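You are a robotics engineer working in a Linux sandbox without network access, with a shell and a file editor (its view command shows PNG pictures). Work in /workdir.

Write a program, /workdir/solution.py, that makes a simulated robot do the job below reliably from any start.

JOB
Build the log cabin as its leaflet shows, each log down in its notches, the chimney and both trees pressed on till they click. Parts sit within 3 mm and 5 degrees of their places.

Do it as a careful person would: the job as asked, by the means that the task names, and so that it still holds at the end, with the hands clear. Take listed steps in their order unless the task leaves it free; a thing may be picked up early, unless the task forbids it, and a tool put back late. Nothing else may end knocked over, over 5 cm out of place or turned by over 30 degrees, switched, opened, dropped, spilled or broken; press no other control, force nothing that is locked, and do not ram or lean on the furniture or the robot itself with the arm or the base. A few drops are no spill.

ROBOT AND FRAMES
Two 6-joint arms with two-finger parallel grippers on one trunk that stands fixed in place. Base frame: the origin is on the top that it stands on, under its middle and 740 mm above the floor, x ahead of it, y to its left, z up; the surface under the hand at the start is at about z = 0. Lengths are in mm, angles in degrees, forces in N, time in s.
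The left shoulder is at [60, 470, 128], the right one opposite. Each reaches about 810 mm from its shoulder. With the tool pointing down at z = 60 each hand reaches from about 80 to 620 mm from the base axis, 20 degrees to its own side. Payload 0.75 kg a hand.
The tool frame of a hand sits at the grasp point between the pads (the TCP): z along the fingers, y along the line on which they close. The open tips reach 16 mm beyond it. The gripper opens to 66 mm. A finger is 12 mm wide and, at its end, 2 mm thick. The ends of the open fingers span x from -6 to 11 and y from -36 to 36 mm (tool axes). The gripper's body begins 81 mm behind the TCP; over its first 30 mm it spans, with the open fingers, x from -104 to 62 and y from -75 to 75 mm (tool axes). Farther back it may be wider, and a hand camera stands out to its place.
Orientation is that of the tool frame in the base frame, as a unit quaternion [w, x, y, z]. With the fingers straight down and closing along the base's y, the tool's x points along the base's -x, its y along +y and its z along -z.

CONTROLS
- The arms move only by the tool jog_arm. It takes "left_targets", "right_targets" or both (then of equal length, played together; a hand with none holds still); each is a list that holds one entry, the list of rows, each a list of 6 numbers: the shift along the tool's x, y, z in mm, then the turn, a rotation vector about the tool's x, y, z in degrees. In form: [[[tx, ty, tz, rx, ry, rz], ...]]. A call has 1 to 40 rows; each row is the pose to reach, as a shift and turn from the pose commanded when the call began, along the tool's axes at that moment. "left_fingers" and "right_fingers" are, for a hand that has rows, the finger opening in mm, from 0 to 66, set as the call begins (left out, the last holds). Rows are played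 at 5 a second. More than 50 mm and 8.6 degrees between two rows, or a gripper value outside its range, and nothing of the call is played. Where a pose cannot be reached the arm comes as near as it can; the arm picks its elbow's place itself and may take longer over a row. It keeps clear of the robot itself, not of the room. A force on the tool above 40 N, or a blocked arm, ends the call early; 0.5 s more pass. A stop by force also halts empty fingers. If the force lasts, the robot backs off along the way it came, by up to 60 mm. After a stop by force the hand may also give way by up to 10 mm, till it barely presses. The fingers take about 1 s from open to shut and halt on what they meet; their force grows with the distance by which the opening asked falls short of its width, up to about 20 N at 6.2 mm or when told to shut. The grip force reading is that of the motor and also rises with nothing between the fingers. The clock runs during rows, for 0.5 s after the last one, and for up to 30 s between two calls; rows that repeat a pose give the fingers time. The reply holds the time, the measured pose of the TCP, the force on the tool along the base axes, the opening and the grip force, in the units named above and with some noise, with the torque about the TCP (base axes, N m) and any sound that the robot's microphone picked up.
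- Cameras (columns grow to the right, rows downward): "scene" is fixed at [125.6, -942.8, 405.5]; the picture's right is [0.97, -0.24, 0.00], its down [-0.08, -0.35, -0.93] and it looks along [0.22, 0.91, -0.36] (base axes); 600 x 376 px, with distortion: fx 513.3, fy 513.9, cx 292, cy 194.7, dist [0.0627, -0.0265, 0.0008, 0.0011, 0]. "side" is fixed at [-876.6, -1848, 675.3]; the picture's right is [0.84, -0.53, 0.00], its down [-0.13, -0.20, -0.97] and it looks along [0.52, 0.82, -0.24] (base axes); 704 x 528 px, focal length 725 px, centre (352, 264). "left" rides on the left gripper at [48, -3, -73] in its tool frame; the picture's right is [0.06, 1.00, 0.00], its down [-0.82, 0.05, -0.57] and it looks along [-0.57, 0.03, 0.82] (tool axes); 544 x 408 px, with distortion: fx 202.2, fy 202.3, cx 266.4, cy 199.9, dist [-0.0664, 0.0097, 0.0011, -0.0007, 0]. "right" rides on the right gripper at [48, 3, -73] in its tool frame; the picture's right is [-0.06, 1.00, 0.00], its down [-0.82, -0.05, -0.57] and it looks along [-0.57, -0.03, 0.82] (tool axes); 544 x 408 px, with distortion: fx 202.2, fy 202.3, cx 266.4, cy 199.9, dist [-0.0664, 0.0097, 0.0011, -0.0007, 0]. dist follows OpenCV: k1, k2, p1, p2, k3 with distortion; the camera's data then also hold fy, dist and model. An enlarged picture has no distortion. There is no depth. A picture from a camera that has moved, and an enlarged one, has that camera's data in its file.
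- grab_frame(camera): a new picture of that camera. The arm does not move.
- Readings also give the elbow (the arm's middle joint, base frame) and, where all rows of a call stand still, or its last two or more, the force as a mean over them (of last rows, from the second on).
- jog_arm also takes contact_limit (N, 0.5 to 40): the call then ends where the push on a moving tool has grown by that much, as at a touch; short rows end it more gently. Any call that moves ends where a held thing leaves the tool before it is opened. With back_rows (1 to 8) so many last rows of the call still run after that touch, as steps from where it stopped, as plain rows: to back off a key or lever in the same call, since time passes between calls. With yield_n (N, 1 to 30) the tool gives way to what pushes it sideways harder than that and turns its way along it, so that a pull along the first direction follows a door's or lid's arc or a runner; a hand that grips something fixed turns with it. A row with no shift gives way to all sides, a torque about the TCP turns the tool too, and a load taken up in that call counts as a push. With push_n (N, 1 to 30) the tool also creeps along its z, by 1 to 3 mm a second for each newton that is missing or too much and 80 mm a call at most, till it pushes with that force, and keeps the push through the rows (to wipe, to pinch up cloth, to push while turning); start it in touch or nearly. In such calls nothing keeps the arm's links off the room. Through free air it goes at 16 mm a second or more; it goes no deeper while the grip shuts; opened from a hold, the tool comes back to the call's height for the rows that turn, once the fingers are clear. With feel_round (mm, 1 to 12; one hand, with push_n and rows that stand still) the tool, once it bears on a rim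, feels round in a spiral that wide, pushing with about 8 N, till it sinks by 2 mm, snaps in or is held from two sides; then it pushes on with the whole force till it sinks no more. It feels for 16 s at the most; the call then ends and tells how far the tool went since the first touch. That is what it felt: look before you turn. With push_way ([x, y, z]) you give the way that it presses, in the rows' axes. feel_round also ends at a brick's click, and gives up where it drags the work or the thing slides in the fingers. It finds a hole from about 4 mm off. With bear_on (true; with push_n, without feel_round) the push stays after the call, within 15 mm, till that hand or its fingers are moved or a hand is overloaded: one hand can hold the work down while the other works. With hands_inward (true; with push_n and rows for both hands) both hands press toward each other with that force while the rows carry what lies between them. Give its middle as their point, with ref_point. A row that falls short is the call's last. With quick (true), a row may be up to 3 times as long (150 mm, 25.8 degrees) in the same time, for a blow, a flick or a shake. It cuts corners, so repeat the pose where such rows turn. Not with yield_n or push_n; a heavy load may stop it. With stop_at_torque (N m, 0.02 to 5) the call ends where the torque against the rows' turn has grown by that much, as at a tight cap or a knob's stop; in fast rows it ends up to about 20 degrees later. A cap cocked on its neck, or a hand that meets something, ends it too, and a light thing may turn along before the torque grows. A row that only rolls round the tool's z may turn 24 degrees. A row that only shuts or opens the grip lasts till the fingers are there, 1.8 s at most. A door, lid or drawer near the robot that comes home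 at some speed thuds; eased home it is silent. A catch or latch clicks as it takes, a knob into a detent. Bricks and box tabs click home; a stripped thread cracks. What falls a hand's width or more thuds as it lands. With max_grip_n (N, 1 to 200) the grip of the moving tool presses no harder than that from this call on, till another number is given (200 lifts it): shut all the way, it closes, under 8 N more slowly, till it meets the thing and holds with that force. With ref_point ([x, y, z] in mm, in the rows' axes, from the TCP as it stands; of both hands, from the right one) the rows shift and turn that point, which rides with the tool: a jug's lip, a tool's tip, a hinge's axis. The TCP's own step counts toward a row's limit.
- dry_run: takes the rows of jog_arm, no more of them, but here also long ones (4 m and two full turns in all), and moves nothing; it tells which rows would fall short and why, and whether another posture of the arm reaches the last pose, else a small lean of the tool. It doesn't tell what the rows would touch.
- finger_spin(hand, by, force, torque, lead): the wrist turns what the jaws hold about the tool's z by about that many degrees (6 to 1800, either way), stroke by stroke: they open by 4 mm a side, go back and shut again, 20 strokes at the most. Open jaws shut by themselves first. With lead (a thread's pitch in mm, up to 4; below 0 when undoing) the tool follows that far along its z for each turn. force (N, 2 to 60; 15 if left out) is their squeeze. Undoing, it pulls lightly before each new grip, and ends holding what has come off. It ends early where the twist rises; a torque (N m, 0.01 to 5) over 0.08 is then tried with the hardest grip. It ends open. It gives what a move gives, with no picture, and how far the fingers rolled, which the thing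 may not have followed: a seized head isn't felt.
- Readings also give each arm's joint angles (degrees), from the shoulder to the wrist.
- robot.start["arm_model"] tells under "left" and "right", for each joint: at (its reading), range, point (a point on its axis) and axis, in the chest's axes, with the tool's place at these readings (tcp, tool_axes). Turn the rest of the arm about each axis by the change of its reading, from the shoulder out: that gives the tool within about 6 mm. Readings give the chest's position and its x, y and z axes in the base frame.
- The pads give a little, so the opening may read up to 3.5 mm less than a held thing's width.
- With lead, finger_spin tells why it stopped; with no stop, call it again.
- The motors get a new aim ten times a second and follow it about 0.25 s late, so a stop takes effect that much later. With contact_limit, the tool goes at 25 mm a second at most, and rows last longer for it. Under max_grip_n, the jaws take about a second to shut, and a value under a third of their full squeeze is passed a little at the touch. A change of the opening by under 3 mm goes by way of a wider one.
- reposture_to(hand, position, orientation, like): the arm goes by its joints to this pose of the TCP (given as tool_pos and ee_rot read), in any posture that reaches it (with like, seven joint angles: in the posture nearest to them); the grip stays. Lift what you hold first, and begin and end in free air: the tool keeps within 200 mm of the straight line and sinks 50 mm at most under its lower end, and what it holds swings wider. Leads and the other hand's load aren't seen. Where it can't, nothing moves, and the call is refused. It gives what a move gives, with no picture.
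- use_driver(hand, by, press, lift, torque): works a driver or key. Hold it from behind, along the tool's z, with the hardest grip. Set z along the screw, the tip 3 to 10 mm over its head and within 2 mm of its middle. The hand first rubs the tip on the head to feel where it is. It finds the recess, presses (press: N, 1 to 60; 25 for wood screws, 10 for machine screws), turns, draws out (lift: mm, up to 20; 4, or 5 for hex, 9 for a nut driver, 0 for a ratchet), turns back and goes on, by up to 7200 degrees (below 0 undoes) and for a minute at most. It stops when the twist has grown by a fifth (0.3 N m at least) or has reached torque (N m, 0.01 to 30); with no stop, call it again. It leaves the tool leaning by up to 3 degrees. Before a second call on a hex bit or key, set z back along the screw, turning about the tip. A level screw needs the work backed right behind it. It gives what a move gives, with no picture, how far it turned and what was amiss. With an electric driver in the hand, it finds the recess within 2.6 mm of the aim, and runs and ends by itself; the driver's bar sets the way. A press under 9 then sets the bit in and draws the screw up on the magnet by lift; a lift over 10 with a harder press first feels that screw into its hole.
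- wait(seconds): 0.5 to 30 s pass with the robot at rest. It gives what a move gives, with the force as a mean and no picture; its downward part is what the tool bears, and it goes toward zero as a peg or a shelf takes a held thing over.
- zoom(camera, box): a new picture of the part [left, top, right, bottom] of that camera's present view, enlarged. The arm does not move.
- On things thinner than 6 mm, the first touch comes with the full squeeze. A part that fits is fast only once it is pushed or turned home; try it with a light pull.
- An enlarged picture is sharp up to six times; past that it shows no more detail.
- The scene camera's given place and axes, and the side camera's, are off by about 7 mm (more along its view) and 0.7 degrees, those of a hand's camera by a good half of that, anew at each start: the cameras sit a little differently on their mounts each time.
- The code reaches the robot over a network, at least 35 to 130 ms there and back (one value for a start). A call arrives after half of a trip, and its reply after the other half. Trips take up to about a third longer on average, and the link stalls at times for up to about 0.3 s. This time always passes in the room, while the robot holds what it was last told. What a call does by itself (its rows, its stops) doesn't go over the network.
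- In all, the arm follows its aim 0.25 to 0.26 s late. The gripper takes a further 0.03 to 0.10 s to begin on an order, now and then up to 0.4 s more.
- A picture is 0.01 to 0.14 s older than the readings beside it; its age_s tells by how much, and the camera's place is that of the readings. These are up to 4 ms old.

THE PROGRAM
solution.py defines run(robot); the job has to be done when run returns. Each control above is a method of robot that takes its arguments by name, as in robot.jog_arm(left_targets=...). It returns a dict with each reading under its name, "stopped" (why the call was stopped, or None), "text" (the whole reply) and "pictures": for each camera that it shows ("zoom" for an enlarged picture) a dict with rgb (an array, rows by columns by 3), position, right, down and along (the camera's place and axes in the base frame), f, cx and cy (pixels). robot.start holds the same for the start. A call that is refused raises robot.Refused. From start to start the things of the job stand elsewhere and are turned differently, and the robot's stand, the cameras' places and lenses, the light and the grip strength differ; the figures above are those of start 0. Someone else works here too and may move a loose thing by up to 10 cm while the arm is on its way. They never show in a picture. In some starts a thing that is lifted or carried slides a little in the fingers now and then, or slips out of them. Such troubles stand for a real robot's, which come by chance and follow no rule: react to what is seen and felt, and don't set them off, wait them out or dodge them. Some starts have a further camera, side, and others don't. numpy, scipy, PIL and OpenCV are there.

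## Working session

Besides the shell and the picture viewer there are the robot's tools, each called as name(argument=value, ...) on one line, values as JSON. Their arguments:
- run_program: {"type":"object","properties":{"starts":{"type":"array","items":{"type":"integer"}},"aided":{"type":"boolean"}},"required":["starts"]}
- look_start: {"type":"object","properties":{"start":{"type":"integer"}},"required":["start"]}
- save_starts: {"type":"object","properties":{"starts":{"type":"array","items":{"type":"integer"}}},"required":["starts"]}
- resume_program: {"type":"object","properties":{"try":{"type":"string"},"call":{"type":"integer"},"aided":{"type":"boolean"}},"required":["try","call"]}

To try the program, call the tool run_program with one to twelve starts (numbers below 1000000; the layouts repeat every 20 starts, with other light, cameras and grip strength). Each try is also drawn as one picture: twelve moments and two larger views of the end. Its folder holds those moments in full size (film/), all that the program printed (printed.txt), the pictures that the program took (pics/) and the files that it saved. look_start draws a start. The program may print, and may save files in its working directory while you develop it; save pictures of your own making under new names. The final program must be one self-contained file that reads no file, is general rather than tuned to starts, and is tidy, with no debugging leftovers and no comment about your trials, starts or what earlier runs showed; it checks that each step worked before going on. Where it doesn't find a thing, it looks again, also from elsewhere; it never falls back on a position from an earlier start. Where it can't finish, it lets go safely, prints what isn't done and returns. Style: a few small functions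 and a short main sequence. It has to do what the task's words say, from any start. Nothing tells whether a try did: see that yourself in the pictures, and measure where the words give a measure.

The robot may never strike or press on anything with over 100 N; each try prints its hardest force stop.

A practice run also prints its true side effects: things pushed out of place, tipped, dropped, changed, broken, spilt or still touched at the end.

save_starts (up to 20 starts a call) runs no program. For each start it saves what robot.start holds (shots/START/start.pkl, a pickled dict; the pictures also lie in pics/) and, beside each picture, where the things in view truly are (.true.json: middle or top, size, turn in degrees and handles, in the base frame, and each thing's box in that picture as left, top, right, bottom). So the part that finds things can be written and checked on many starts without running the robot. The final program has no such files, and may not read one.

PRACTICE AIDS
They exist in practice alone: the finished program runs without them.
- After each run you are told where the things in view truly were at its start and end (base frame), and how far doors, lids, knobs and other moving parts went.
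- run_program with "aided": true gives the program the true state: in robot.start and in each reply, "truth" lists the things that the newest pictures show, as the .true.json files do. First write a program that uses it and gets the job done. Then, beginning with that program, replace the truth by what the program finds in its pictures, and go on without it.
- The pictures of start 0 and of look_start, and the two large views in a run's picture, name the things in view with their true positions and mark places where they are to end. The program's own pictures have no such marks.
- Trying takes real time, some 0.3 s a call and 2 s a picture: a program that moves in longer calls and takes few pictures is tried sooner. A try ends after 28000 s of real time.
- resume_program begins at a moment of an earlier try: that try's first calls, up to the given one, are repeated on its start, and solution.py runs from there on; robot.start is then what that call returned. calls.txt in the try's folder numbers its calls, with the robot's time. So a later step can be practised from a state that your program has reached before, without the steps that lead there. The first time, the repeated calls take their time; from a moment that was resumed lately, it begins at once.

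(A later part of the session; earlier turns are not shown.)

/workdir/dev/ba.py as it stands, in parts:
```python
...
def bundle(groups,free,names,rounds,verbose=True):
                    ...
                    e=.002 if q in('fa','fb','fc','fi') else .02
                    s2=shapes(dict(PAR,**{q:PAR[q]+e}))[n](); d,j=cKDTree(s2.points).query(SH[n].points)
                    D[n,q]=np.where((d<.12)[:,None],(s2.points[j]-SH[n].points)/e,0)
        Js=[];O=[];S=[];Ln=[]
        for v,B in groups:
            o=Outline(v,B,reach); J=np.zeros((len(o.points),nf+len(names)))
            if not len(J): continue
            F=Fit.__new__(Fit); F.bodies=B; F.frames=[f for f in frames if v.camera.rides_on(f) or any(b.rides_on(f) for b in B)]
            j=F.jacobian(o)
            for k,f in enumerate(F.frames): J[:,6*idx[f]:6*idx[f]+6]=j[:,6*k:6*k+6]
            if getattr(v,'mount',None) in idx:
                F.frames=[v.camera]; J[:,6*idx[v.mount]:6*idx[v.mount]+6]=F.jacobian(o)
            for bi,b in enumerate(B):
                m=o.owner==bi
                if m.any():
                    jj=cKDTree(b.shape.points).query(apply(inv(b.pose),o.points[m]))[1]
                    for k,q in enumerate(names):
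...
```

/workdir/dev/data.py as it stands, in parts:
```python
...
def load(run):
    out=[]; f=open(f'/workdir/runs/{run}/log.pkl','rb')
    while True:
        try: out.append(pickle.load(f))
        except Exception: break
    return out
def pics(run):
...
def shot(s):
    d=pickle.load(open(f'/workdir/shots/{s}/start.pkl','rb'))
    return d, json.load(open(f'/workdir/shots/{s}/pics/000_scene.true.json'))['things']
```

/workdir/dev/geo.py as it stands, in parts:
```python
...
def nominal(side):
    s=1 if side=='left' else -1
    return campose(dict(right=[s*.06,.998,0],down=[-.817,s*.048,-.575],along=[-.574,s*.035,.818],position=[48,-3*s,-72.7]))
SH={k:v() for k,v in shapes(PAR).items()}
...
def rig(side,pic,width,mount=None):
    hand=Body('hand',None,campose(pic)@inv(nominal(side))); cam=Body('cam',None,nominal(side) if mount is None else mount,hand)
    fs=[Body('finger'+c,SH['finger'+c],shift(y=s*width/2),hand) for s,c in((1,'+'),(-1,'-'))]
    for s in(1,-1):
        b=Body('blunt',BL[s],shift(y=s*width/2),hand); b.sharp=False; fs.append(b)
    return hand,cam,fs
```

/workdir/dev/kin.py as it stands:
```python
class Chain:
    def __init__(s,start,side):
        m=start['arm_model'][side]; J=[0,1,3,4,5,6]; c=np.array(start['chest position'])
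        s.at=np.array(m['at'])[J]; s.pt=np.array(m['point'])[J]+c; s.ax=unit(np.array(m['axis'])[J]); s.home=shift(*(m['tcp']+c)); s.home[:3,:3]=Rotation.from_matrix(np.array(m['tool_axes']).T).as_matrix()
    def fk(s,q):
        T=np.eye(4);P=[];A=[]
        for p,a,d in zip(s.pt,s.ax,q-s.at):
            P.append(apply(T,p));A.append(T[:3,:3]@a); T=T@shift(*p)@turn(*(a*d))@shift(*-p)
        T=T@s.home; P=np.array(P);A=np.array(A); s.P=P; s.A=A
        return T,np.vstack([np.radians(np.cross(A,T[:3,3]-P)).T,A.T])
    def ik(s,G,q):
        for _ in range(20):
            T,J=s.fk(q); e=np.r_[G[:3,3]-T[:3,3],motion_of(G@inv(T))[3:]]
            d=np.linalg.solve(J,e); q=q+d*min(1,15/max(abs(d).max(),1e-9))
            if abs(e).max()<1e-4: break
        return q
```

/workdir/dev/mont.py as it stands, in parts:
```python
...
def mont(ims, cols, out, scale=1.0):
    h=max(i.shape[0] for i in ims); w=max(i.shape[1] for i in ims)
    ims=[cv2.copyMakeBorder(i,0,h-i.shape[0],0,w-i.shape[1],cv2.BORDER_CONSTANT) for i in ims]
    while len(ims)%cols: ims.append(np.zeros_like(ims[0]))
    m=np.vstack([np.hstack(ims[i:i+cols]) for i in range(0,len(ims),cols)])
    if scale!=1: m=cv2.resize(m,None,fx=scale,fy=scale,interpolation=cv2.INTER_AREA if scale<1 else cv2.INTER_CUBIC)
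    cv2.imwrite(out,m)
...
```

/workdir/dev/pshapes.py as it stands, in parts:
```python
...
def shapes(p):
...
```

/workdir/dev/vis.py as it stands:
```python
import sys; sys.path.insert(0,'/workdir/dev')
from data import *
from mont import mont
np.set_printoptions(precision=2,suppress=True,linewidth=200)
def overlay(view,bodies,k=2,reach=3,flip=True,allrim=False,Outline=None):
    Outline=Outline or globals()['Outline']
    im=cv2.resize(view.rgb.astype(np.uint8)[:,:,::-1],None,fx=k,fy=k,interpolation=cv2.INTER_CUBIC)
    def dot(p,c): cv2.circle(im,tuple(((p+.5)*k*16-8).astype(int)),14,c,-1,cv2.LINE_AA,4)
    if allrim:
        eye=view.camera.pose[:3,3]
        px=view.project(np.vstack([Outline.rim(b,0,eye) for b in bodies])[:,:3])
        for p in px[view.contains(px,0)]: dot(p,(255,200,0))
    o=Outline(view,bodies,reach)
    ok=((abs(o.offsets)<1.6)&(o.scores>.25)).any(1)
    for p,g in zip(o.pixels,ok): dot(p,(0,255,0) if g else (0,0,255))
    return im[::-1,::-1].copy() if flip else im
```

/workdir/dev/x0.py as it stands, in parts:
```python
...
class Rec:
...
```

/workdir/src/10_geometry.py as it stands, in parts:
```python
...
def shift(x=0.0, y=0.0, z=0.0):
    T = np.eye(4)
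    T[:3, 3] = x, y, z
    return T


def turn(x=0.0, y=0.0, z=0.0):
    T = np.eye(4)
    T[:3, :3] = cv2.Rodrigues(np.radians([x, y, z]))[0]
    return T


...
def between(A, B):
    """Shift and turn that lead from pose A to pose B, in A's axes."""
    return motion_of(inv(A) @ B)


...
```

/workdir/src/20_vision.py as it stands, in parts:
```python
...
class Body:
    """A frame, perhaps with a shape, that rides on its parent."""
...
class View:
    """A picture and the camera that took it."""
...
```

```bash
cd /workdir; cat src/10_geometry.py dev/kin.py dev/x0.py > solution.py; cat >> solution.py <<'E'
def toolpose(r,s):
    q=r[s+'_ee_rot']; T=shift(*r[s+'_tool_pos']); T[:3,:3]=Rotation.from_quat(list(q[1:])+[q[0]]).as_matrix(); return T
import time
def run(robot):
    robot=Rec(robot); t0=time.time(); S=('left','right'); out=[]
    ch={s:Chain(robot.start,s) for s in S}; C={s:shift(*robot.start[s+'_tool_pos'])@turn(y=180) for s in S}
    Q={s:ch[s].ik(C[s],ch[s].at) for s in S}
    def go(G,n,tag):
        kw={}
        for s in S:
            kw[s+'_targets']=[[between(C[s],ch[s].fk(Q[s]+(G[s]-Q[s])*(i+1)/n)[0]).tolist() for i in range(n)]]
            Q[s]=G[s]; C[s]=ch[s].fk(G[s])[0]
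        r=robot.jog_arm(**kw)
        if r['stopped'] or 'short' in r['text']: print(r['stopped'],r['text'][-300:])
        out.append((tag,dict(Q),r))
    for x,y,z,a,t in [(300,300,200,0,0),(220,450,130,-90,0),(330,450,130,-90,0),(450,450,130,-90,0),(480,280,130,-90,0),(220,280,130,-90,0),(350,150,130,-90,0),(250,130,130,0,0),(430,130,140,-90,0),(450,130,150,0,0),(400,130,130,-90,-25),(200,150,150,-40,-30)]:
        G={s:ch[s].ik(shift(x,y*k,z)@turn(z=a*k)@turn(y=180+t),Q[s]) for s,k in zip(S,(1,-1))}
        go(G,16,'big')
        d=np.array([1.5,2.5,-2,1.5,-2,2])
        for k,n in((1,4),(-1,6),(1,6),(-1,2)): go({s:G[s]+k*d for s in S},n,(k,n))
    for i in range(3): out.append(('wait',dict(Q),robot.wait(seconds=3)))
    pickle.dump((out,robot.start['arm_model'],robot.start['chest position']),open('id.pkl','wb'))
    print(time.time()-t0)
E
cat > /tmp/a.py <<'E'
exec(open('/workdir/dev/ba.py').read())
PAR.update(fx0=-1.3,fx1=8.3,fz=15); SH.update({k:v() for k,v in shapes(PAR).items()})
G=[];free={};M=[]
def add(side,views):
    m=Body('m',None,nominal(side))
    for pic,w in views:
        hand,cam,fs=rig(side,pic,w,m.local); v=View(pic,cam)
        if w>60: Fit([v],fs,{cam:[4,4,6,0,0,0]},(24,12,6,3)); m.local=cam.local
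        v.mount=m; G.append((v,fs))
    free[m]=(nominal(side),np.array([3,3,5,.35,.35,.35])); M.append((side,m))
for side in('left','right'):
    for s in range(20):
        d,t=shot(s); add(side,[(d['pictures'][side],66)])
for run in('005_start0','005_start20'):
    P=pics(run); add('left',[(p[2],p[3]['left_width']) for p in P[10:15]]*3); print([p[3]['left_width'] for p in P[10:15]])
bundle(G,free,'fx0 fx1 fz ft0 fa fb fc fg fi'.split(),(8,6,4,4,3,3,3,3))
E=np.array([between(nominal(s),m.local) for s,m in M]); print(E.mean(0),E.std(0))
json.dump(PAR,open('dev/par.json','w'))
mont([overlay(G[i][0],G[i][1],2)[280:520,250:850] for i in (0,8,16,25,26,36,40,42,43)],3,'/tmp/m.png')
E
OMP_NUM_THREADS=1 python3 /tmp/a.py
```

```text
[66.1, 44.1, 21.8, 8.1, 0.2]
[65.8, 44.2, 21.7, 7.9, 0.0]
Traceback (most recent call last):
  File "/tmp/a.py", line 16, in <module>
    bundle(G,free,'fx0 fx1 fz ft0 fa fb fc fg fi'.split(),(8,6,4,4,3,3,3,3))
    ~~~~~~^^^^^^^^^^^^^^^^^^^^^^^^^^^^^^^^^^^^^^^^^^^^^^^^^^^^^^^^^^^^^^^^^^
  File "<string>", line 27, in bundle
  File "<string>", line 181, in jacobian
    return _nx.concatenate(arrs, 1, dtype=dtype, casting=casting)
           ~~~~~~~~~~~~~~~^^^^^^^^^^^^^^^^^^^^^^^^^^^^^^^^^^^^^^^
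ValueError: need at least one array to concatenate
```

run_program(starts=[1,2,3], aided=true)

```text
start 1: the program ran to its end; ended at 130 s after 63 calls; force stops 0; side effects: none; picture: runs/006_start1/film.png
truly, at the start (base frame, mm): cabin base middle [287.0, 36.0, 15.0], turned -97.0 degrees; long log middle [209.0, 280.0, 21.0], turned -87.0 degrees; long log middle [262.0, 283.0, 21.0], turned -87.0 degrees; short log middle [199.0, 459.0, 21.0], turned -87.0 degrees; short log middle [252.0, 463.0, 21.0], turned -87.0 degrees; long log middle [315.0, 286.0, 21.0], turned -87.0 degrees; long log middle [368.0, 289.0, 21.0], turned -87.0 degrees; short log middle [304.0, 466.0, 21.0], turned -87.0 degrees; short log middle [357.0, 469.0, 21.0], turned -87.0 degrees; long log middle [421.0, 292.0, 21.0], turned -87.0 degrees; long log middle [474.0, 295.0, 21.0], turned -87.0 degrees; gable middle [418.0, 472.0, 37.0], turned -87.0 degrees; gable middle [453.0, -233.0, 37.0], turned -94.0 degrees; ridge pole middle [440.0, -403.0, 16.0], turned -94.0 degrees; cabin door panel middle [315.0, -203.0, 35.0], turned -94.0 degrees; cabin roof middle [316.0, -388.0, 46.0], turned -94.0 degrees
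truly, at the end (base frame, mm): cabin base middle [287.0, 36.0, 15.0], turned -97.0 degrees; long log middle [209.0, 280.0, 21.0], turned -87.0 degrees; long log middle [262.0, 283.0, 21.0], turned -87.0 degrees; short log middle [199.0, 459.0, 21.0], turned -87.0 degrees; short log middle [252.0, 463.0, 21.0], turned -87.0 degrees; long log middle [315.0, 286.0, 21.0], turned -87.0 degrees; long log middle [368.0, 289.0, 21.0], turned -87.0 degrees; short log middle [304.0, 466.0, 21.0], turned -87.0 degrees; short log middle [357.0, 469.0, 21.0], turned -87.0 degrees; long log middle [421.0, 292.0, 21.0], turned -87.0 degrees; long log middle [474.0, 295.0, 21.0], turned -87.0 degrees; gable middle [418.0, 472.0, 37.0], turned -87.0 degrees; gable middle [453.0, -233.0, 37.0], turned -94.0 degrees; ridge pole middle [440.0, -403.0, 16.0], turned -94.0 degrees; cabin door panel middle [315.0, -203.0, 35.0], turned -94.0 degrees; cabin roof middle [316.0, -388.0, 46.0], turned -94.0 degrees
89.2616331577301

start 2: the program ran to its end; ended at 129 s after 63 calls; force stops 0; side effects: none; picture: runs/006_start2/film.png
truly, at the start (base frame, mm): cabin base middle [304.0, 33.0, 15.0], turned -88.0 degrees; long log middle [216.0, 276.0, 21.0], turned -94.0 degrees; long log middle [269.0, 272.0, 21.0], turned -94.0 degrees; short log middle [228.0, 456.0, 21.0], turned -94.0 degrees; short log middle [281.0, 452.0, 21.0], turned -94.0 degrees; long log middle [322.0, 269.0, 21.0], turned -94.0 degrees; long log middle [374.0, 265.0, 21.0], turned -94.0 degrees; short log middle [334.0, 448.0, 21.0], turned -94.0 degrees; short log middle [387.0, 444.0, 21.0], turned -94.0 degrees; long log middle [427.0, 261.0, 21.0], turned -94.0 degrees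; long log middle [480.0, 257.0, 21.0], turned -94.0 degrees; gable middle [448.0, 440.0, 37.0], turned -94.0 degrees; gable middle [488.0, -213.0, 37.0], turned -91.0 degrees; ridge pole middle [484.0, -383.0, 16.0], turned -91.0 degrees; cabin door panel middle [349.0, -190.0, 35.0], turned -91.0 degrees; cabin roof middle [360.0, -375.0, 46.0], turned -91.0 degrees
truly, at the end (base frame, mm): cabin base middle [304.0, 33.0, 15.0], turned -88.0 degrees; long log middle [216.0, 276.0, 21.0], turned -94.0 degrees; long log middle [269.0, 272.0, 21.0], turned -94.0 degrees; short log middle [228.0, 456.0, 21.0], turned -94.0 degrees; short log middle [281.0, 452.0, 21.0], turned -94.0 degrees; long log middle [322.0, 269.0, 21.0], turned -94.0 degrees; long log middle [374.0, 265.0, 21.0], turned -94.0 degrees; short log middle [334.0, 448.0, 21.0], turned -94.0 degrees; short log middle [387.0, 444.0, 21.0], turned -94.0 degrees; long log middle [427.0, 261.0, 21.0], turned -94.0 degrees; long log middle [480.0, 257.0, 21.0], turned -94.0 degrees; gable middle [448.0, 440.0, 37.0], turned -94.0 degrees; gable middle [488.0, -213.0, 37.0], turned -91.0 degrees; ridge pole middle [484.0, -383.0, 16.0], turned -91.0 degrees; cabin door panel middle [349.0, -190.0, 35.0], turned -91.0 degrees; cabin roof middle [360.0, -375.0, 46.0], turned -91.0 degrees
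89.89831042289734

start 3: the program ran to its end; ended at 131 s after 63 calls; force stops 0; side effects: none; picture: runs/006_start3/film.png
truly, at the start (base frame, mm): cabin base middle [336.0, 36.0, 15.0], turned -84.0 degrees; long log middle [230.0, 302.0, 21.0], turned -88.0 degrees; long log middle [283.0, 304.0, 21.0], turned -88.0 degrees; short log middle [225.0, 482.0, 21.0], turned -88.0 degrees; short log middle [278.0, 484.0, 21.0], turned -88.0 degrees; long log middle [336.0, 305.0, 21.0], turned -88.0 degrees; long log middle [389.0, 307.0, 21.0], turned -88.0 degrees; short log middle [331.0, 485.0, 21.0], turned -88.0 degrees; short log middle [384.0, 487.0, 21.0], turned -88.0 degrees; long log middle [442.0, 308.0, 21.0], turned -88.0 degrees; long log middle [495.0, 310.0, 21.0], turned -88.0 degrees; gable middle [445.0, 489.0, 37.0], turned -88.0 degrees; gable middle [476.0, -180.0, 37.0], turned -91.0 degrees; ridge pole middle [474.0, -350.0, 16.0], turned -91.0 degrees; cabin door panel middle [337.0, -159.0, 35.0], turned -91.0 degrees; cabin roof middle [349.0, -344.0, 46.0], turned -91.0 degrees
truly, at the end (base frame, mm): cabin base middle [336.0, 36.0, 15.0], turned -84.0 degrees; long log middle [230.0, 302.0, 21.0], turned -88.0 degrees; long log middle [283.0, 304.0, 21.0], turned -88.0 degrees; short log middle [225.0, 482.0, 21.0], turned -88.0 degrees; short log middle [278.0, 484.0, 21.0], turned -88.0 degrees; long log middle [336.0, 305.0, 21.0], turned -88.0 degrees; long log middle [389.0, 307.0, 21.0], turned -88.0 degrees; short log middle [331.0, 485.0, 21.0], turned -88.0 degrees; short log middle [384.0, 487.0, 21.0], turned -88.0 degrees; long log middle [442.0, 308.0, 21.0], turned -88.0 degrees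; long log middle [495.0, 310.0, 21.0], turned -88.0 degrees; gable middle [445.0, 489.0, 37.0], turned -88.0 degrees; gable middle [476.0, -180.0, 37.0], turned -91.0 degrees; ridge pole middle [474.0, -350.0, 16.0], turned -91.0 degrees; cabin door panel middle [337.0, -159.0, 35.0], turned -91.0 degrees; cabin roof middle [349.0, -344.0, 46.0], turned -91.0 degrees
89.7198395729065
```

View /tmp/m.png

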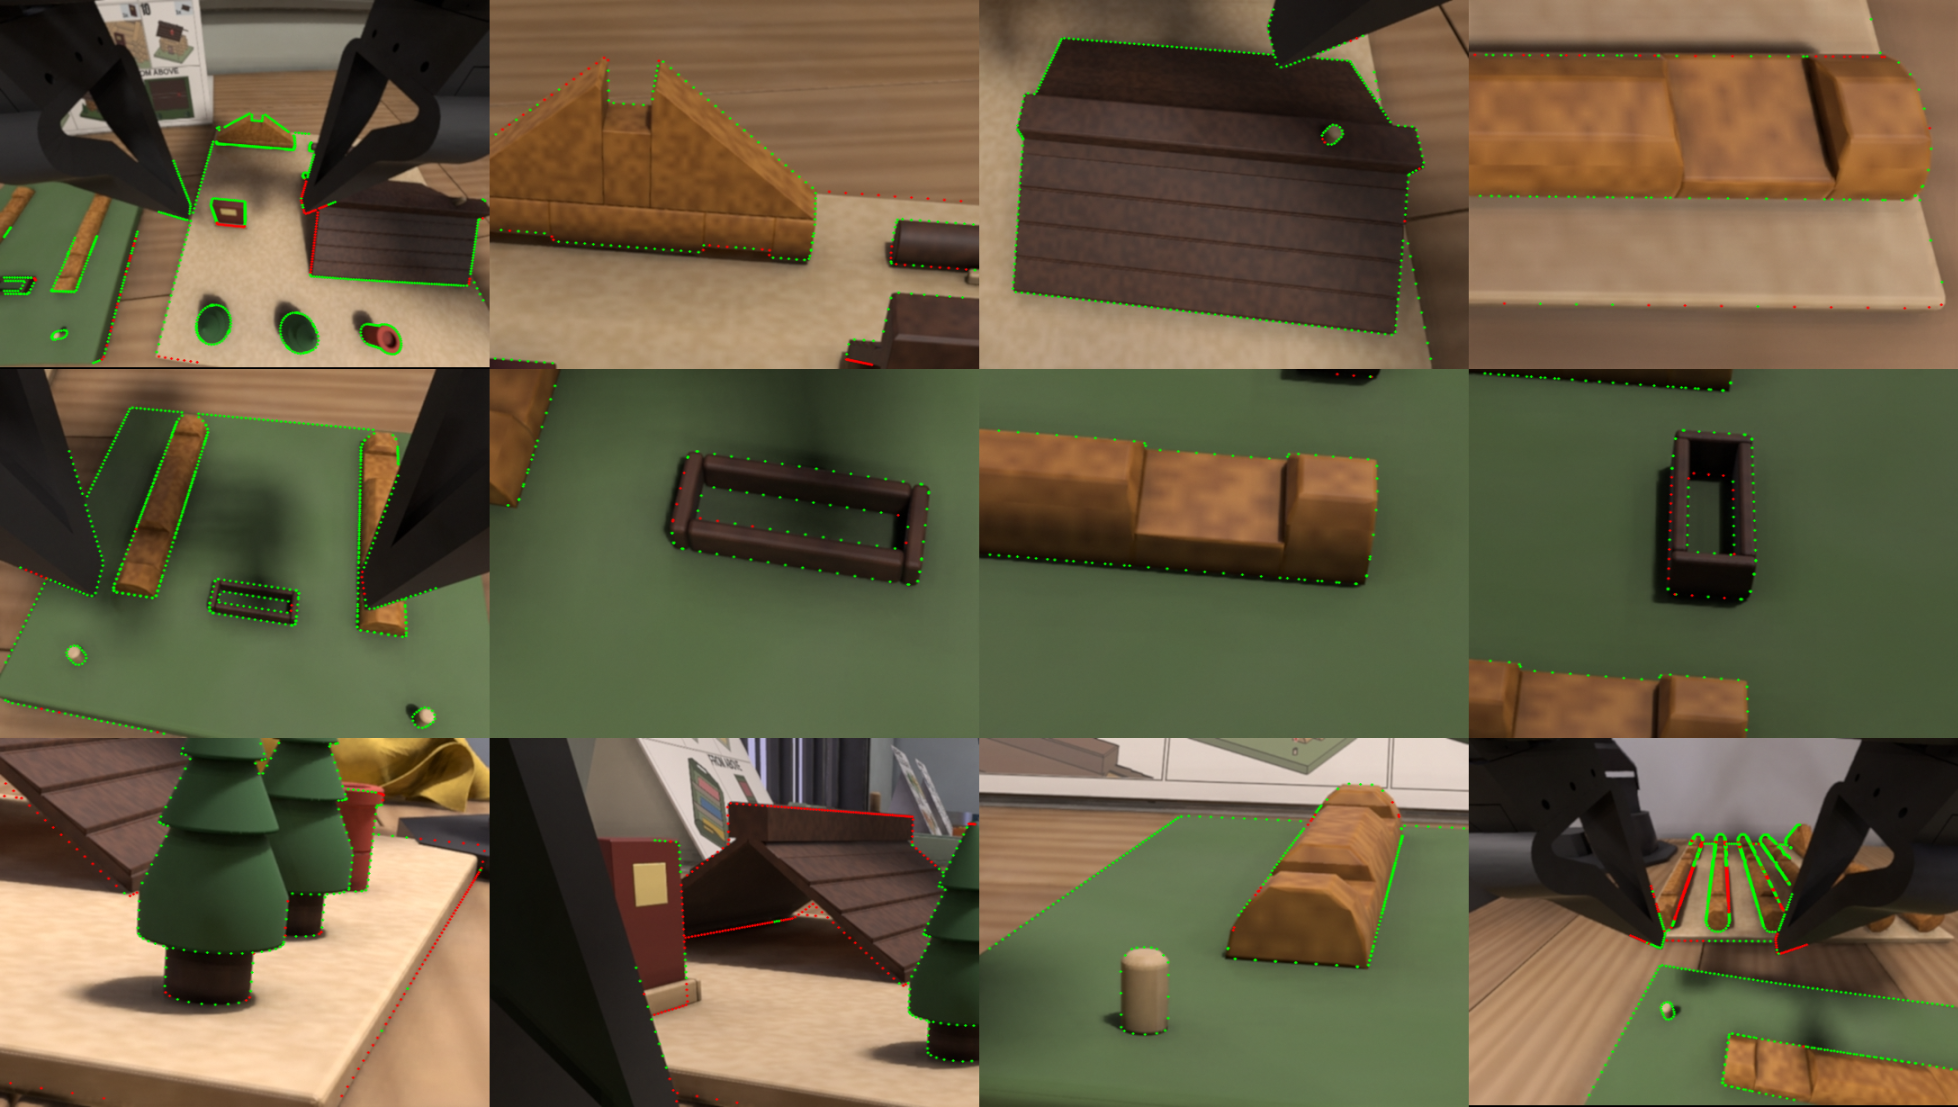

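```bash
cd /workdir; export OMP_NUM_THREADS=1; sed -i 's/^            j=F.jacobian(o)$/            j=F.jacobian(o) if F.frames else None/' dev/ba.py; python3 /tmp/a.py | tail -3
cat > /tmp/b.py <<'E'
exec(open('/workdir/dev/geo.py').read()); exec(open('/workdir/dev/kin.py').read())
for run in (1,2,3):
  out,am,cp=pickle.load(open(f'runs/006_start{run}/id.pkl','rb'))
  for s in('left','right'):
    ch=Chain({'arm_model':am,'chest position':cp},s); D=[];X=[]
    for tag,Q,r in out:
        qr=ch.ik(toolpose(r,s),Q[s]); D.append(Q[s]-qr); T,J=ch.fk(qr); P=ch.P
        lever=lambda j,p: np.cross(p-P[j],[0,0,-1])@ch.A[j]/1000
        X.append([lever(1,P[2]),lever(2,P[4]),lever(2,T[:3,3])-lever(2,P[4]),lever(3,T[:3,3]),lever(4,T[:3,3])])
    W=np.array(D[60:]); D=np.array(D[:60]).reshape(12,5,6); X=np.array(X[:60]).reshape(12,5,-1)[:,0]
    sg=np.array([1,1,-1,1,-1,1])
    half=(D[:,3]-D[:,2])/2*sg; mid=(D[:,3]+D[:,2])/2
    if run==1 and s=='left':
        print(np.c_[X,half,mid]); print('repeat',(D[:,1]-D[:,3]).std(0),'fast',((D[:,4]-D[:,2])*-sg).mean(0),(D[:,4]-D[:,2]).std(0)); print('creep',W-D[-1,-1])
    A=np.c_[np.ones(12),X[:,:3]]
    t=f'{run} {s} half {half.mean(0)} mid {mid.mean(0)}'
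    for j in(1,2):
      for y in(half,mid):
        c=np.linalg.lstsq(A,y[:,j],rcond=None)[0]; t+=f' | {c} {(A@c-y[:,j]).std():.2f}'
    print(t)
E
python3 /tmp/b.py
```

```text
3 4628 rms 0.379 inl 0.686
{'fx0': -1.43, 'fx1': 7.89, 'fz': 15.4, 'ft0': 1.5, 'fa': 0.29, 'fb': 0.23, 'fc': 0.41, 'fg': 0.04, 'fi': 0.06}
[-0.13 -0.02 -0.04  0.   -0.01  0.06] [2.63 2.   4.92 0.05 0.07 0.13]
[[ 0.    0.3  -0.    0.   -0.    0.34  0.71  0.34  0.07  0.38  0.36 -0.16 -0.41  0.56  0.09 -0.93 -0.32]
 [-0.13  0.29 -0.    0.   -0.    0.21  0.44  0.5   0.15  0.13 -0.02  0.03  0.09  0.7  -0.01 -1.08 -0.02]
 [-0.02  0.28 -0.    0.   -0.    0.23  0.82  0.45  0.21  0.41  0.19  0.06 -0.09  0.4  -0.18 -0.84  0.3 ]
 [ 0.1   0.29 -0.   -0.   -0.    0.23  0.78  0.29  0.12  0.39  0.14  0.08 -0.61  0.73 -0.1  -1.13  0.13]
 [ 0.16  0.3  -0.    0.   -0.    0.01  1.03  0.3   0.44  0.35  0.14 -0.07 -0.82  0.29  0.06 -0.61 -0.15]
 [-0.03  0.28 -0.    0.   -0.    0.08  0.66  0.42  0.28  0.21  0.04 -0.07 -0.05  0.46  0.22 -1.02 -0.17]
 [ 0.14  0.29 -0.    0.   -0.    0.14  0.86  0.35  0.2   0.34  0.2  -0.09 -0.74  0.48  0.27 -0.99 -0.22]
 [ 0.11  0.29 -0.01  0.   -0.01  0.11  0.97  0.46  0.08  0.21  0.04 -0.11 -0.41  0.08  0.38 -0.56 -0.25]
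 [ 0.2   0.3  -0.    0.   -0.    0.17  1.08  0.25  0.07  0.44  0.17 -0.14 -1.25  1.01  0.28 -1.09 -0.22]
 [ 0.22  0.3  -0.    0.   -0.    0.07  1.1   0.12  0.35  0.53  0.14 -0.03 -1.36  1.04  0.07 -1.11 -0.07]
 [ 0.15  0.28  0.04 -0.06  0.03  0.24  0.98  0.18  0.31  0.49  0.07 -0.05 -0.63  0.14  0.66 -0.54 -0.5 ]
 [-0.01  0.28  0.08  0.05  0.06  0.36  0.71  0.37  0.01  0.2   0.5  -0.06 -0.32  0.36  0.04 -0.99  0.37]]
repeat [0.24 0.2  0.34 0.26 0.28 0.45] fast [ 0.01  0.09  0.18  0.07 -0.11  0.03] [0.24 0.26 0.34 0.21 0.34 0.32]
creep [[ 0.17  0.15 -0.26 -0.1  -0.09  0.29]
 [ 0.22  0.16 -0.3  -0.02 -0.16  0.2 ]
 [ 0.24  0.24 -0.37 -0.03 -0.16  0.23]]
1 left half [0.18 0.85 0.34 0.19 0.34 0.16] mid [-0.05 -0.55  0.52  0.15 -0.91 -0.09] | [ 1.62  1.83 -3.15 -0.22] 0.06 | [  7.45  -3.09 -26.69  -3.66] 0.09 | [ 2.25 -0.68 -6.37 -1.97] 0.06 | [-8.72 -0.51 32.    0.56] 0.22
1 right half [0.1  0.87 0.49 0.18 0.31 0.12] mid [ 0.21 -0.15  0.79 -0.14 -1.53  0.39] | [-3.12  0.85 13.46  1.71] 0.09 | [ 10.98  -2.92 -37.55   0.26] 0.19 | [-1.13 -0.99  5.79  0.44] 0.07 | [-11.8   -1.11  43.52   2.65] 0.23
2 left half [0.14 0.99 0.35 0.21 0.36 0.14] mid [-0.03 -0.5   0.34  0.05 -0.68  0.03] | [0.34 1.04 1.95 0.46] 0.09 | [ 1.95 -3.53 -7.51 -0.25] 0.07 | [ 1.4  -0.87 -3.44  1.71] 0.12 | [-2.28  0.31  8.99 -1.22] 0.12
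2 right half [0.13 0.97 0.37 0.2  0.37 0.19] mid [ 0.24 -0.25  0.38 -0.26 -0.91  0.39] | [ 1.16  2.11 -1.18  0.43] 0.06 | [  5.05  -3.06 -17.52   1.  ] 0.18 | [0.35 0.   0.07 0.28] 0.09 | [-2.71 -0.36 10.77  0.07] 0.13
3 left half [0.13 0.84 0.41 0.22 0.33 0.13] mid [ 0.   -0.48  0.1   0.1  -0.58 -0.  ] | [0.12 2.4  1.85 0.36] 0.10 | [ 1.18 -3.34 -4.85 -0.8 ] 0.10 | [-0.1  -0.37  1.86  0.04] 0.09 | [-1.35 -0.2   5.09 -0.3 ] 0.11
3 right half [0.15 0.87 0.43 0.25 0.32 0.08] mid [ 0.14 -0.14  0.37 -0.12 -1.03  0.12] | [ 1.54  1.5  -2.66 -0.7 ] 0.06 | [  3.22  -3.55 -10.69   0.29] 0.13 | [  3.68  -0.21 -11.11  -1.7 ] 0.11 | [-2.5  -0.89 10.12  0.54] 0.11
```

View /tmp/m.png

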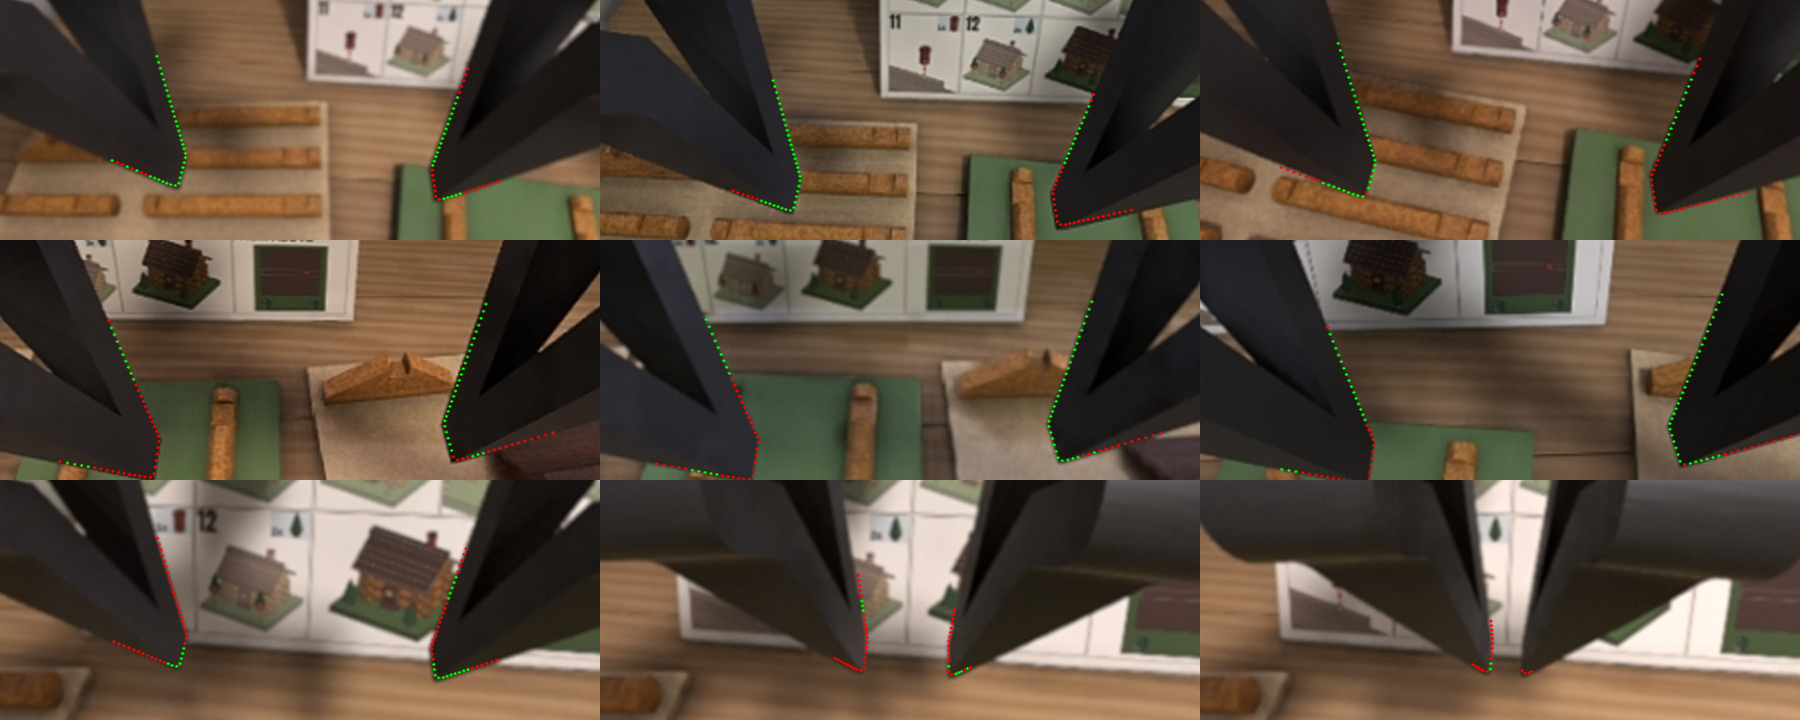

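```bash
cd /workdir; python3 - <<'E'
s=open('solution.py').read()
i=s.index("    for x,y,z,a,t in [(300,300")
j=s.index("    pickle.dump((out")
s=s[:i]+'''    G={s:ch[s].ik(shift(380,130*k,130)@turn(z=-90*k)@turn(y=180),Q[s]) for s,k in zip(S,(1,-1))}
    go(G,16,'big')
    d=np.array([1.5,2.5,-2,1.5,-2,2])
    def wait(t): out.append(('wait',dict(Q),robot.wait(seconds=t)))
    for rep in range(2):
      for k in (1,-1):
        go({s:G[s]+k*d for s in S},6,k)
        for i in range(3): wait(.5)
    for k in (1,-1):
        go({s:G[s]+k*d for s in S},6,k)
        for i in range(4): go(dict(Q),1,'zero')
    for k in (1,-1,1,-1): go({s:G[s]+k*d for s in S},20,(k,20))
    for k in np.arange(-1,-1.5,-.05): go({s:G[s]+k*d for s in S},1,'small')
'''+s[j:]
open('solution.py','w').write(s)
E
cat > /tmp/b.py <<'E'
exec(open('/workdir/dev/geo.py').read()); exec(open('/workdir/dev/kin.py').read())
out,am,cp=pickle.load(open(f'runs/007_start1/id.pkl','rb'))
for s in('left',):
    ch=Chain({'arm_model':am,'chest position':cp},s)
    for tag,Q,r in out:
        qr=ch.ik(toolpose(r,s),Q[s]); print(tag,r['time_s'],Q[s]-qr,(r[s+'_tool_pos']-ch.fk(Q[s])[0][:3,3]).round(1))
E
```

```text
(no output)
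```

run_program(starts=[1], aided=true)

```text
start 1: the program ran to its end; ended at 61 s after 41 calls; force stops 0; side effects: none; picture: runs/007_start1/film.png
truly, at the start (base frame, mm): cabin base middle [287.0, 36.0, 15.0], turned -97.0 degrees; long log middle [209.0, 280.0, 21.0], turned -87.0 degrees; long log middle [262.0, 283.0, 21.0], turned -87.0 degrees; short log middle [199.0, 459.0, 21.0], turned -87.0 degrees; short log middle [252.0, 463.0, 21.0], turned -87.0 degrees; long log middle [315.0, 286.0, 21.0], turned -87.0 degrees; long log middle [368.0, 289.0, 21.0], turned -87.0 degrees; short log middle [304.0, 466.0, 21.0], turned -87.0 degrees; short log middle [357.0, 469.0, 21.0], turned -87.0 degrees; long log middle [421.0, 292.0, 21.0], turned -87.0 degrees; long log middle [474.0, 295.0, 21.0], turned -87.0 degrees; gable middle [418.0, 472.0, 37.0], turned -87.0 degrees; gable middle [453.0, -233.0, 37.0], turned -94.0 degrees; ridge pole middle [440.0, -403.0, 16.0], turned -94.0 degrees; cabin door panel middle [315.0, -203.0, 35.0], turned -94.0 degrees; cabin roof middle [316.0, -388.0, 46.0], turned -94.0 degrees
truly, at the end (base frame, mm): cabin base middle [287.0, 36.0, 15.0], turned -97.0 degrees; long log middle [209.0, 280.0, 21.0], turned -87.0 degrees; long log middle [262.0, 283.0, 21.0], turned -87.0 degrees; short log middle [199.0, 459.0, 21.0], turned -87.0 degrees; short log middle [252.0, 463.0, 21.0], turned -87.0 degrees; long log middle [315.0, 286.0, 21.0], turned -87.0 degrees; long log middle [368.0, 289.0, 21.0], turned -87.0 degrees; short log middle [304.0, 466.0, 21.0], turned -87.0 degrees; short log middle [357.0, 469.0, 21.0], turned -87.0 degrees; long log middle [421.0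, 292.0, 21.0], turned -87.0 degrees; long log middle [474.0, 295.0, 21.0], turned -87.0 degrees; gable middle [418.0, 472.0, 37.0], turned -87.0 degrees; gable middle [453.0, -233.0, 37.0], turned -94.0 degrees; ridge pole middle [440.0, -403.0, 16.0], turned -94.0 degrees; cabin door panel middle [315.0, -203.0, 35.0], turned -94.0 degrees; cabin roof middle [316.0, -388.0, 46.0], turned -94.0 degrees
46.59558629989624
```

```bash
cd /workdir; python3 /tmp/b.py
```

```text
big 4.0 [ 0.15  0.27  0.12  0.09 -1.19 -0.03] [-1.4  3.7  2.8]
1 5.8 [ 0.12  0.07  0.2   0.48 -1.24 -0.  ] [-0.3  4.4  1.5]
wait 6.9 [ 0.03  0.02  0.31  0.48 -1.31 -0.09] [-0.7  3.7  1.7]
wait 7.9 [ 0.02  0.05  0.29  0.49 -1.2  -0.11] [-0.6  3.4  1.8]
wait 9.0 [ 0.02  0.02  0.35  0.49 -1.23 -0.11] [-0.5  3.3  1.9]
-1 10.8 [-0.23 -2.06  0.91 -0.12 -0.56 -0.22] [ -0.   -3.2 -11.7]
wait 11.9 [-0.24 -2.05  0.93  0.11 -0.94 -0.25] [ -0.3  -1.8 -11.4]
wait 13.0 [-0.24 -2.04  0.96  0.11 -0.97 -0.25] [ -0.3  -1.8 -11.2]
wait 14.1 [-0.23 -2.02  0.98  0.11 -1.02 -0.24] [ -0.3  -1.7 -10.9]
1 15.9 [ 0.15  0.1   0.24  0.36 -1.31  0.04] [-0.5  4.3  2. ]
wait 17.0 [ 0.13  0.1   0.26  0.37 -1.22  0.02] [-0.3  3.9  2.1]
wait 18.1 [ 0.14  0.1   0.23  0.38 -1.08  0.03] [-0.   3.7  2. ]
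wait 19.2 [ 0.13  0.06  0.31  0.38 -1.12  0.02] [0.1 3.5 2.1]
-1 21.0 [-0.35 -2.17  1.13 -0.01 -0.68 -0.35] [ -0.   -4.  -11.4]
wait 22.1 [-0.3  -2.18  1.15 -0.   -0.79 -0.06] [  0.1  -3.5 -11.4]
wait 23.2 [-0.29 -2.14  1.1  -0.   -0.79 -0.05] [ -0.   -3.3 -11.3]
wait 24.2 [-0.28 -2.11  1.07 -0.   -0.79 -0.11] [ -0.   -3.1 -11.2]
1 26.1 [ 0.09 -0.06  0.4   0.5  -1.09 -0.2 ] [0.5 3.2 1.5]
zero 26.9 [ 0.08 -0.05  0.39  0.5  -0.97 -0.37] [0.7 2.9 1.5]
zero 27.6 [ 0.1  -0.08  0.43  0.5  -0.99 -0.35] [0.9 2.9 1.5]
zero 28.4 [ 0.16 -0.01  0.31  0.39 -0.82 -0.28] [1.  2.9 1.5]
zero 29.2 [ 0.16  0.04  0.27  0.39 -0.82 -0.27] [0.9 3.1 1.7]
-1 31.2 [-0.02 -2.1   1.19 -0.11 -0.92 -0.16] [  1.2  -2.  -10.5]
zero 32.0 [-0.01 -2.07  1.15 -0.11 -0.9  -0.14] [  1.2  -1.8 -10.5]
zero 32.8 [-0.05 -2.1   1.21  0.   -1.05 -0.2 ] [  1.1  -1.6 -10.4]
zero 33.6 [-0.04 -2.09  1.21  0.   -1.06 -0.19] [  1.1  -1.5 -10.3]
zero 34.4 [-0.   -2.05  1.17  0.   -1.06 -0.16] [  1.2  -1.2 -10.2]
(1, 20) 39.0 [ 0.07 -0.05  0.32  0.36 -1.36 -0.2 ] [-0.9  3.7  1.2]
(-1, 20) 43.6 [-0.11 -2.04  1.01  0.   -0.57 -0.19] [  1.3  -2.5 -11. ]
(1, 20) 48.2 [ 0.15 -0.01  0.42  0.47 -1.5   0.02] [-0.1  4.5  2. ]
(-1, 20) 52.8 [-0.23 -2.27  1.28  0.   -0.84  0.01] [  0.8  -3.4 -11.4]
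small 53.6 [-0.21 -2.23  1.22  0.   -0.81  0.04] [  0.8  -3.1 -11.4]
small 54.4 [-0.24 -2.31  1.21 -0.07 -0.76 -0.02] [  0.6  -3.6 -12. ]
small 55.2 [-0.17 -2.05  0.8  -0.14 -0.54 -0.06] [  0.   -2.6 -12. ]
small 56.0 [-0.16 -2.01  0.94 -0.21 -0.52 -0.07] [  0.4  -3.2 -11. ]
small 56.8 [-0.22 -2.17  1.12  0.07 -1.04 -0.2 ] [  0.1  -2.2 -11.2]
small 57.6 [-0.29 -2.25  1.26  0.11 -1.03 -0.31] [  0.3  -3.  -11.1]
small 58.4 [-0.2  -2.18  1.14 -0.07 -0.78 -0.23] [  0.6  -3.2 -11.2]
small 59.2 [-0.12 -2.11  1.03 -0.02 -0.77 -0.19] [  0.9  -2.2 -11.2]
small 60.0 [-0.07 -2.07  1.04 -0.21 -0.63 -0.15] [  1.1  -2.8 -10.9]
small 60.8 [-0.11 -2.02  0.95 -0.05 -0.63 -0.25] [  0.9  -2.4 -10.9]
```

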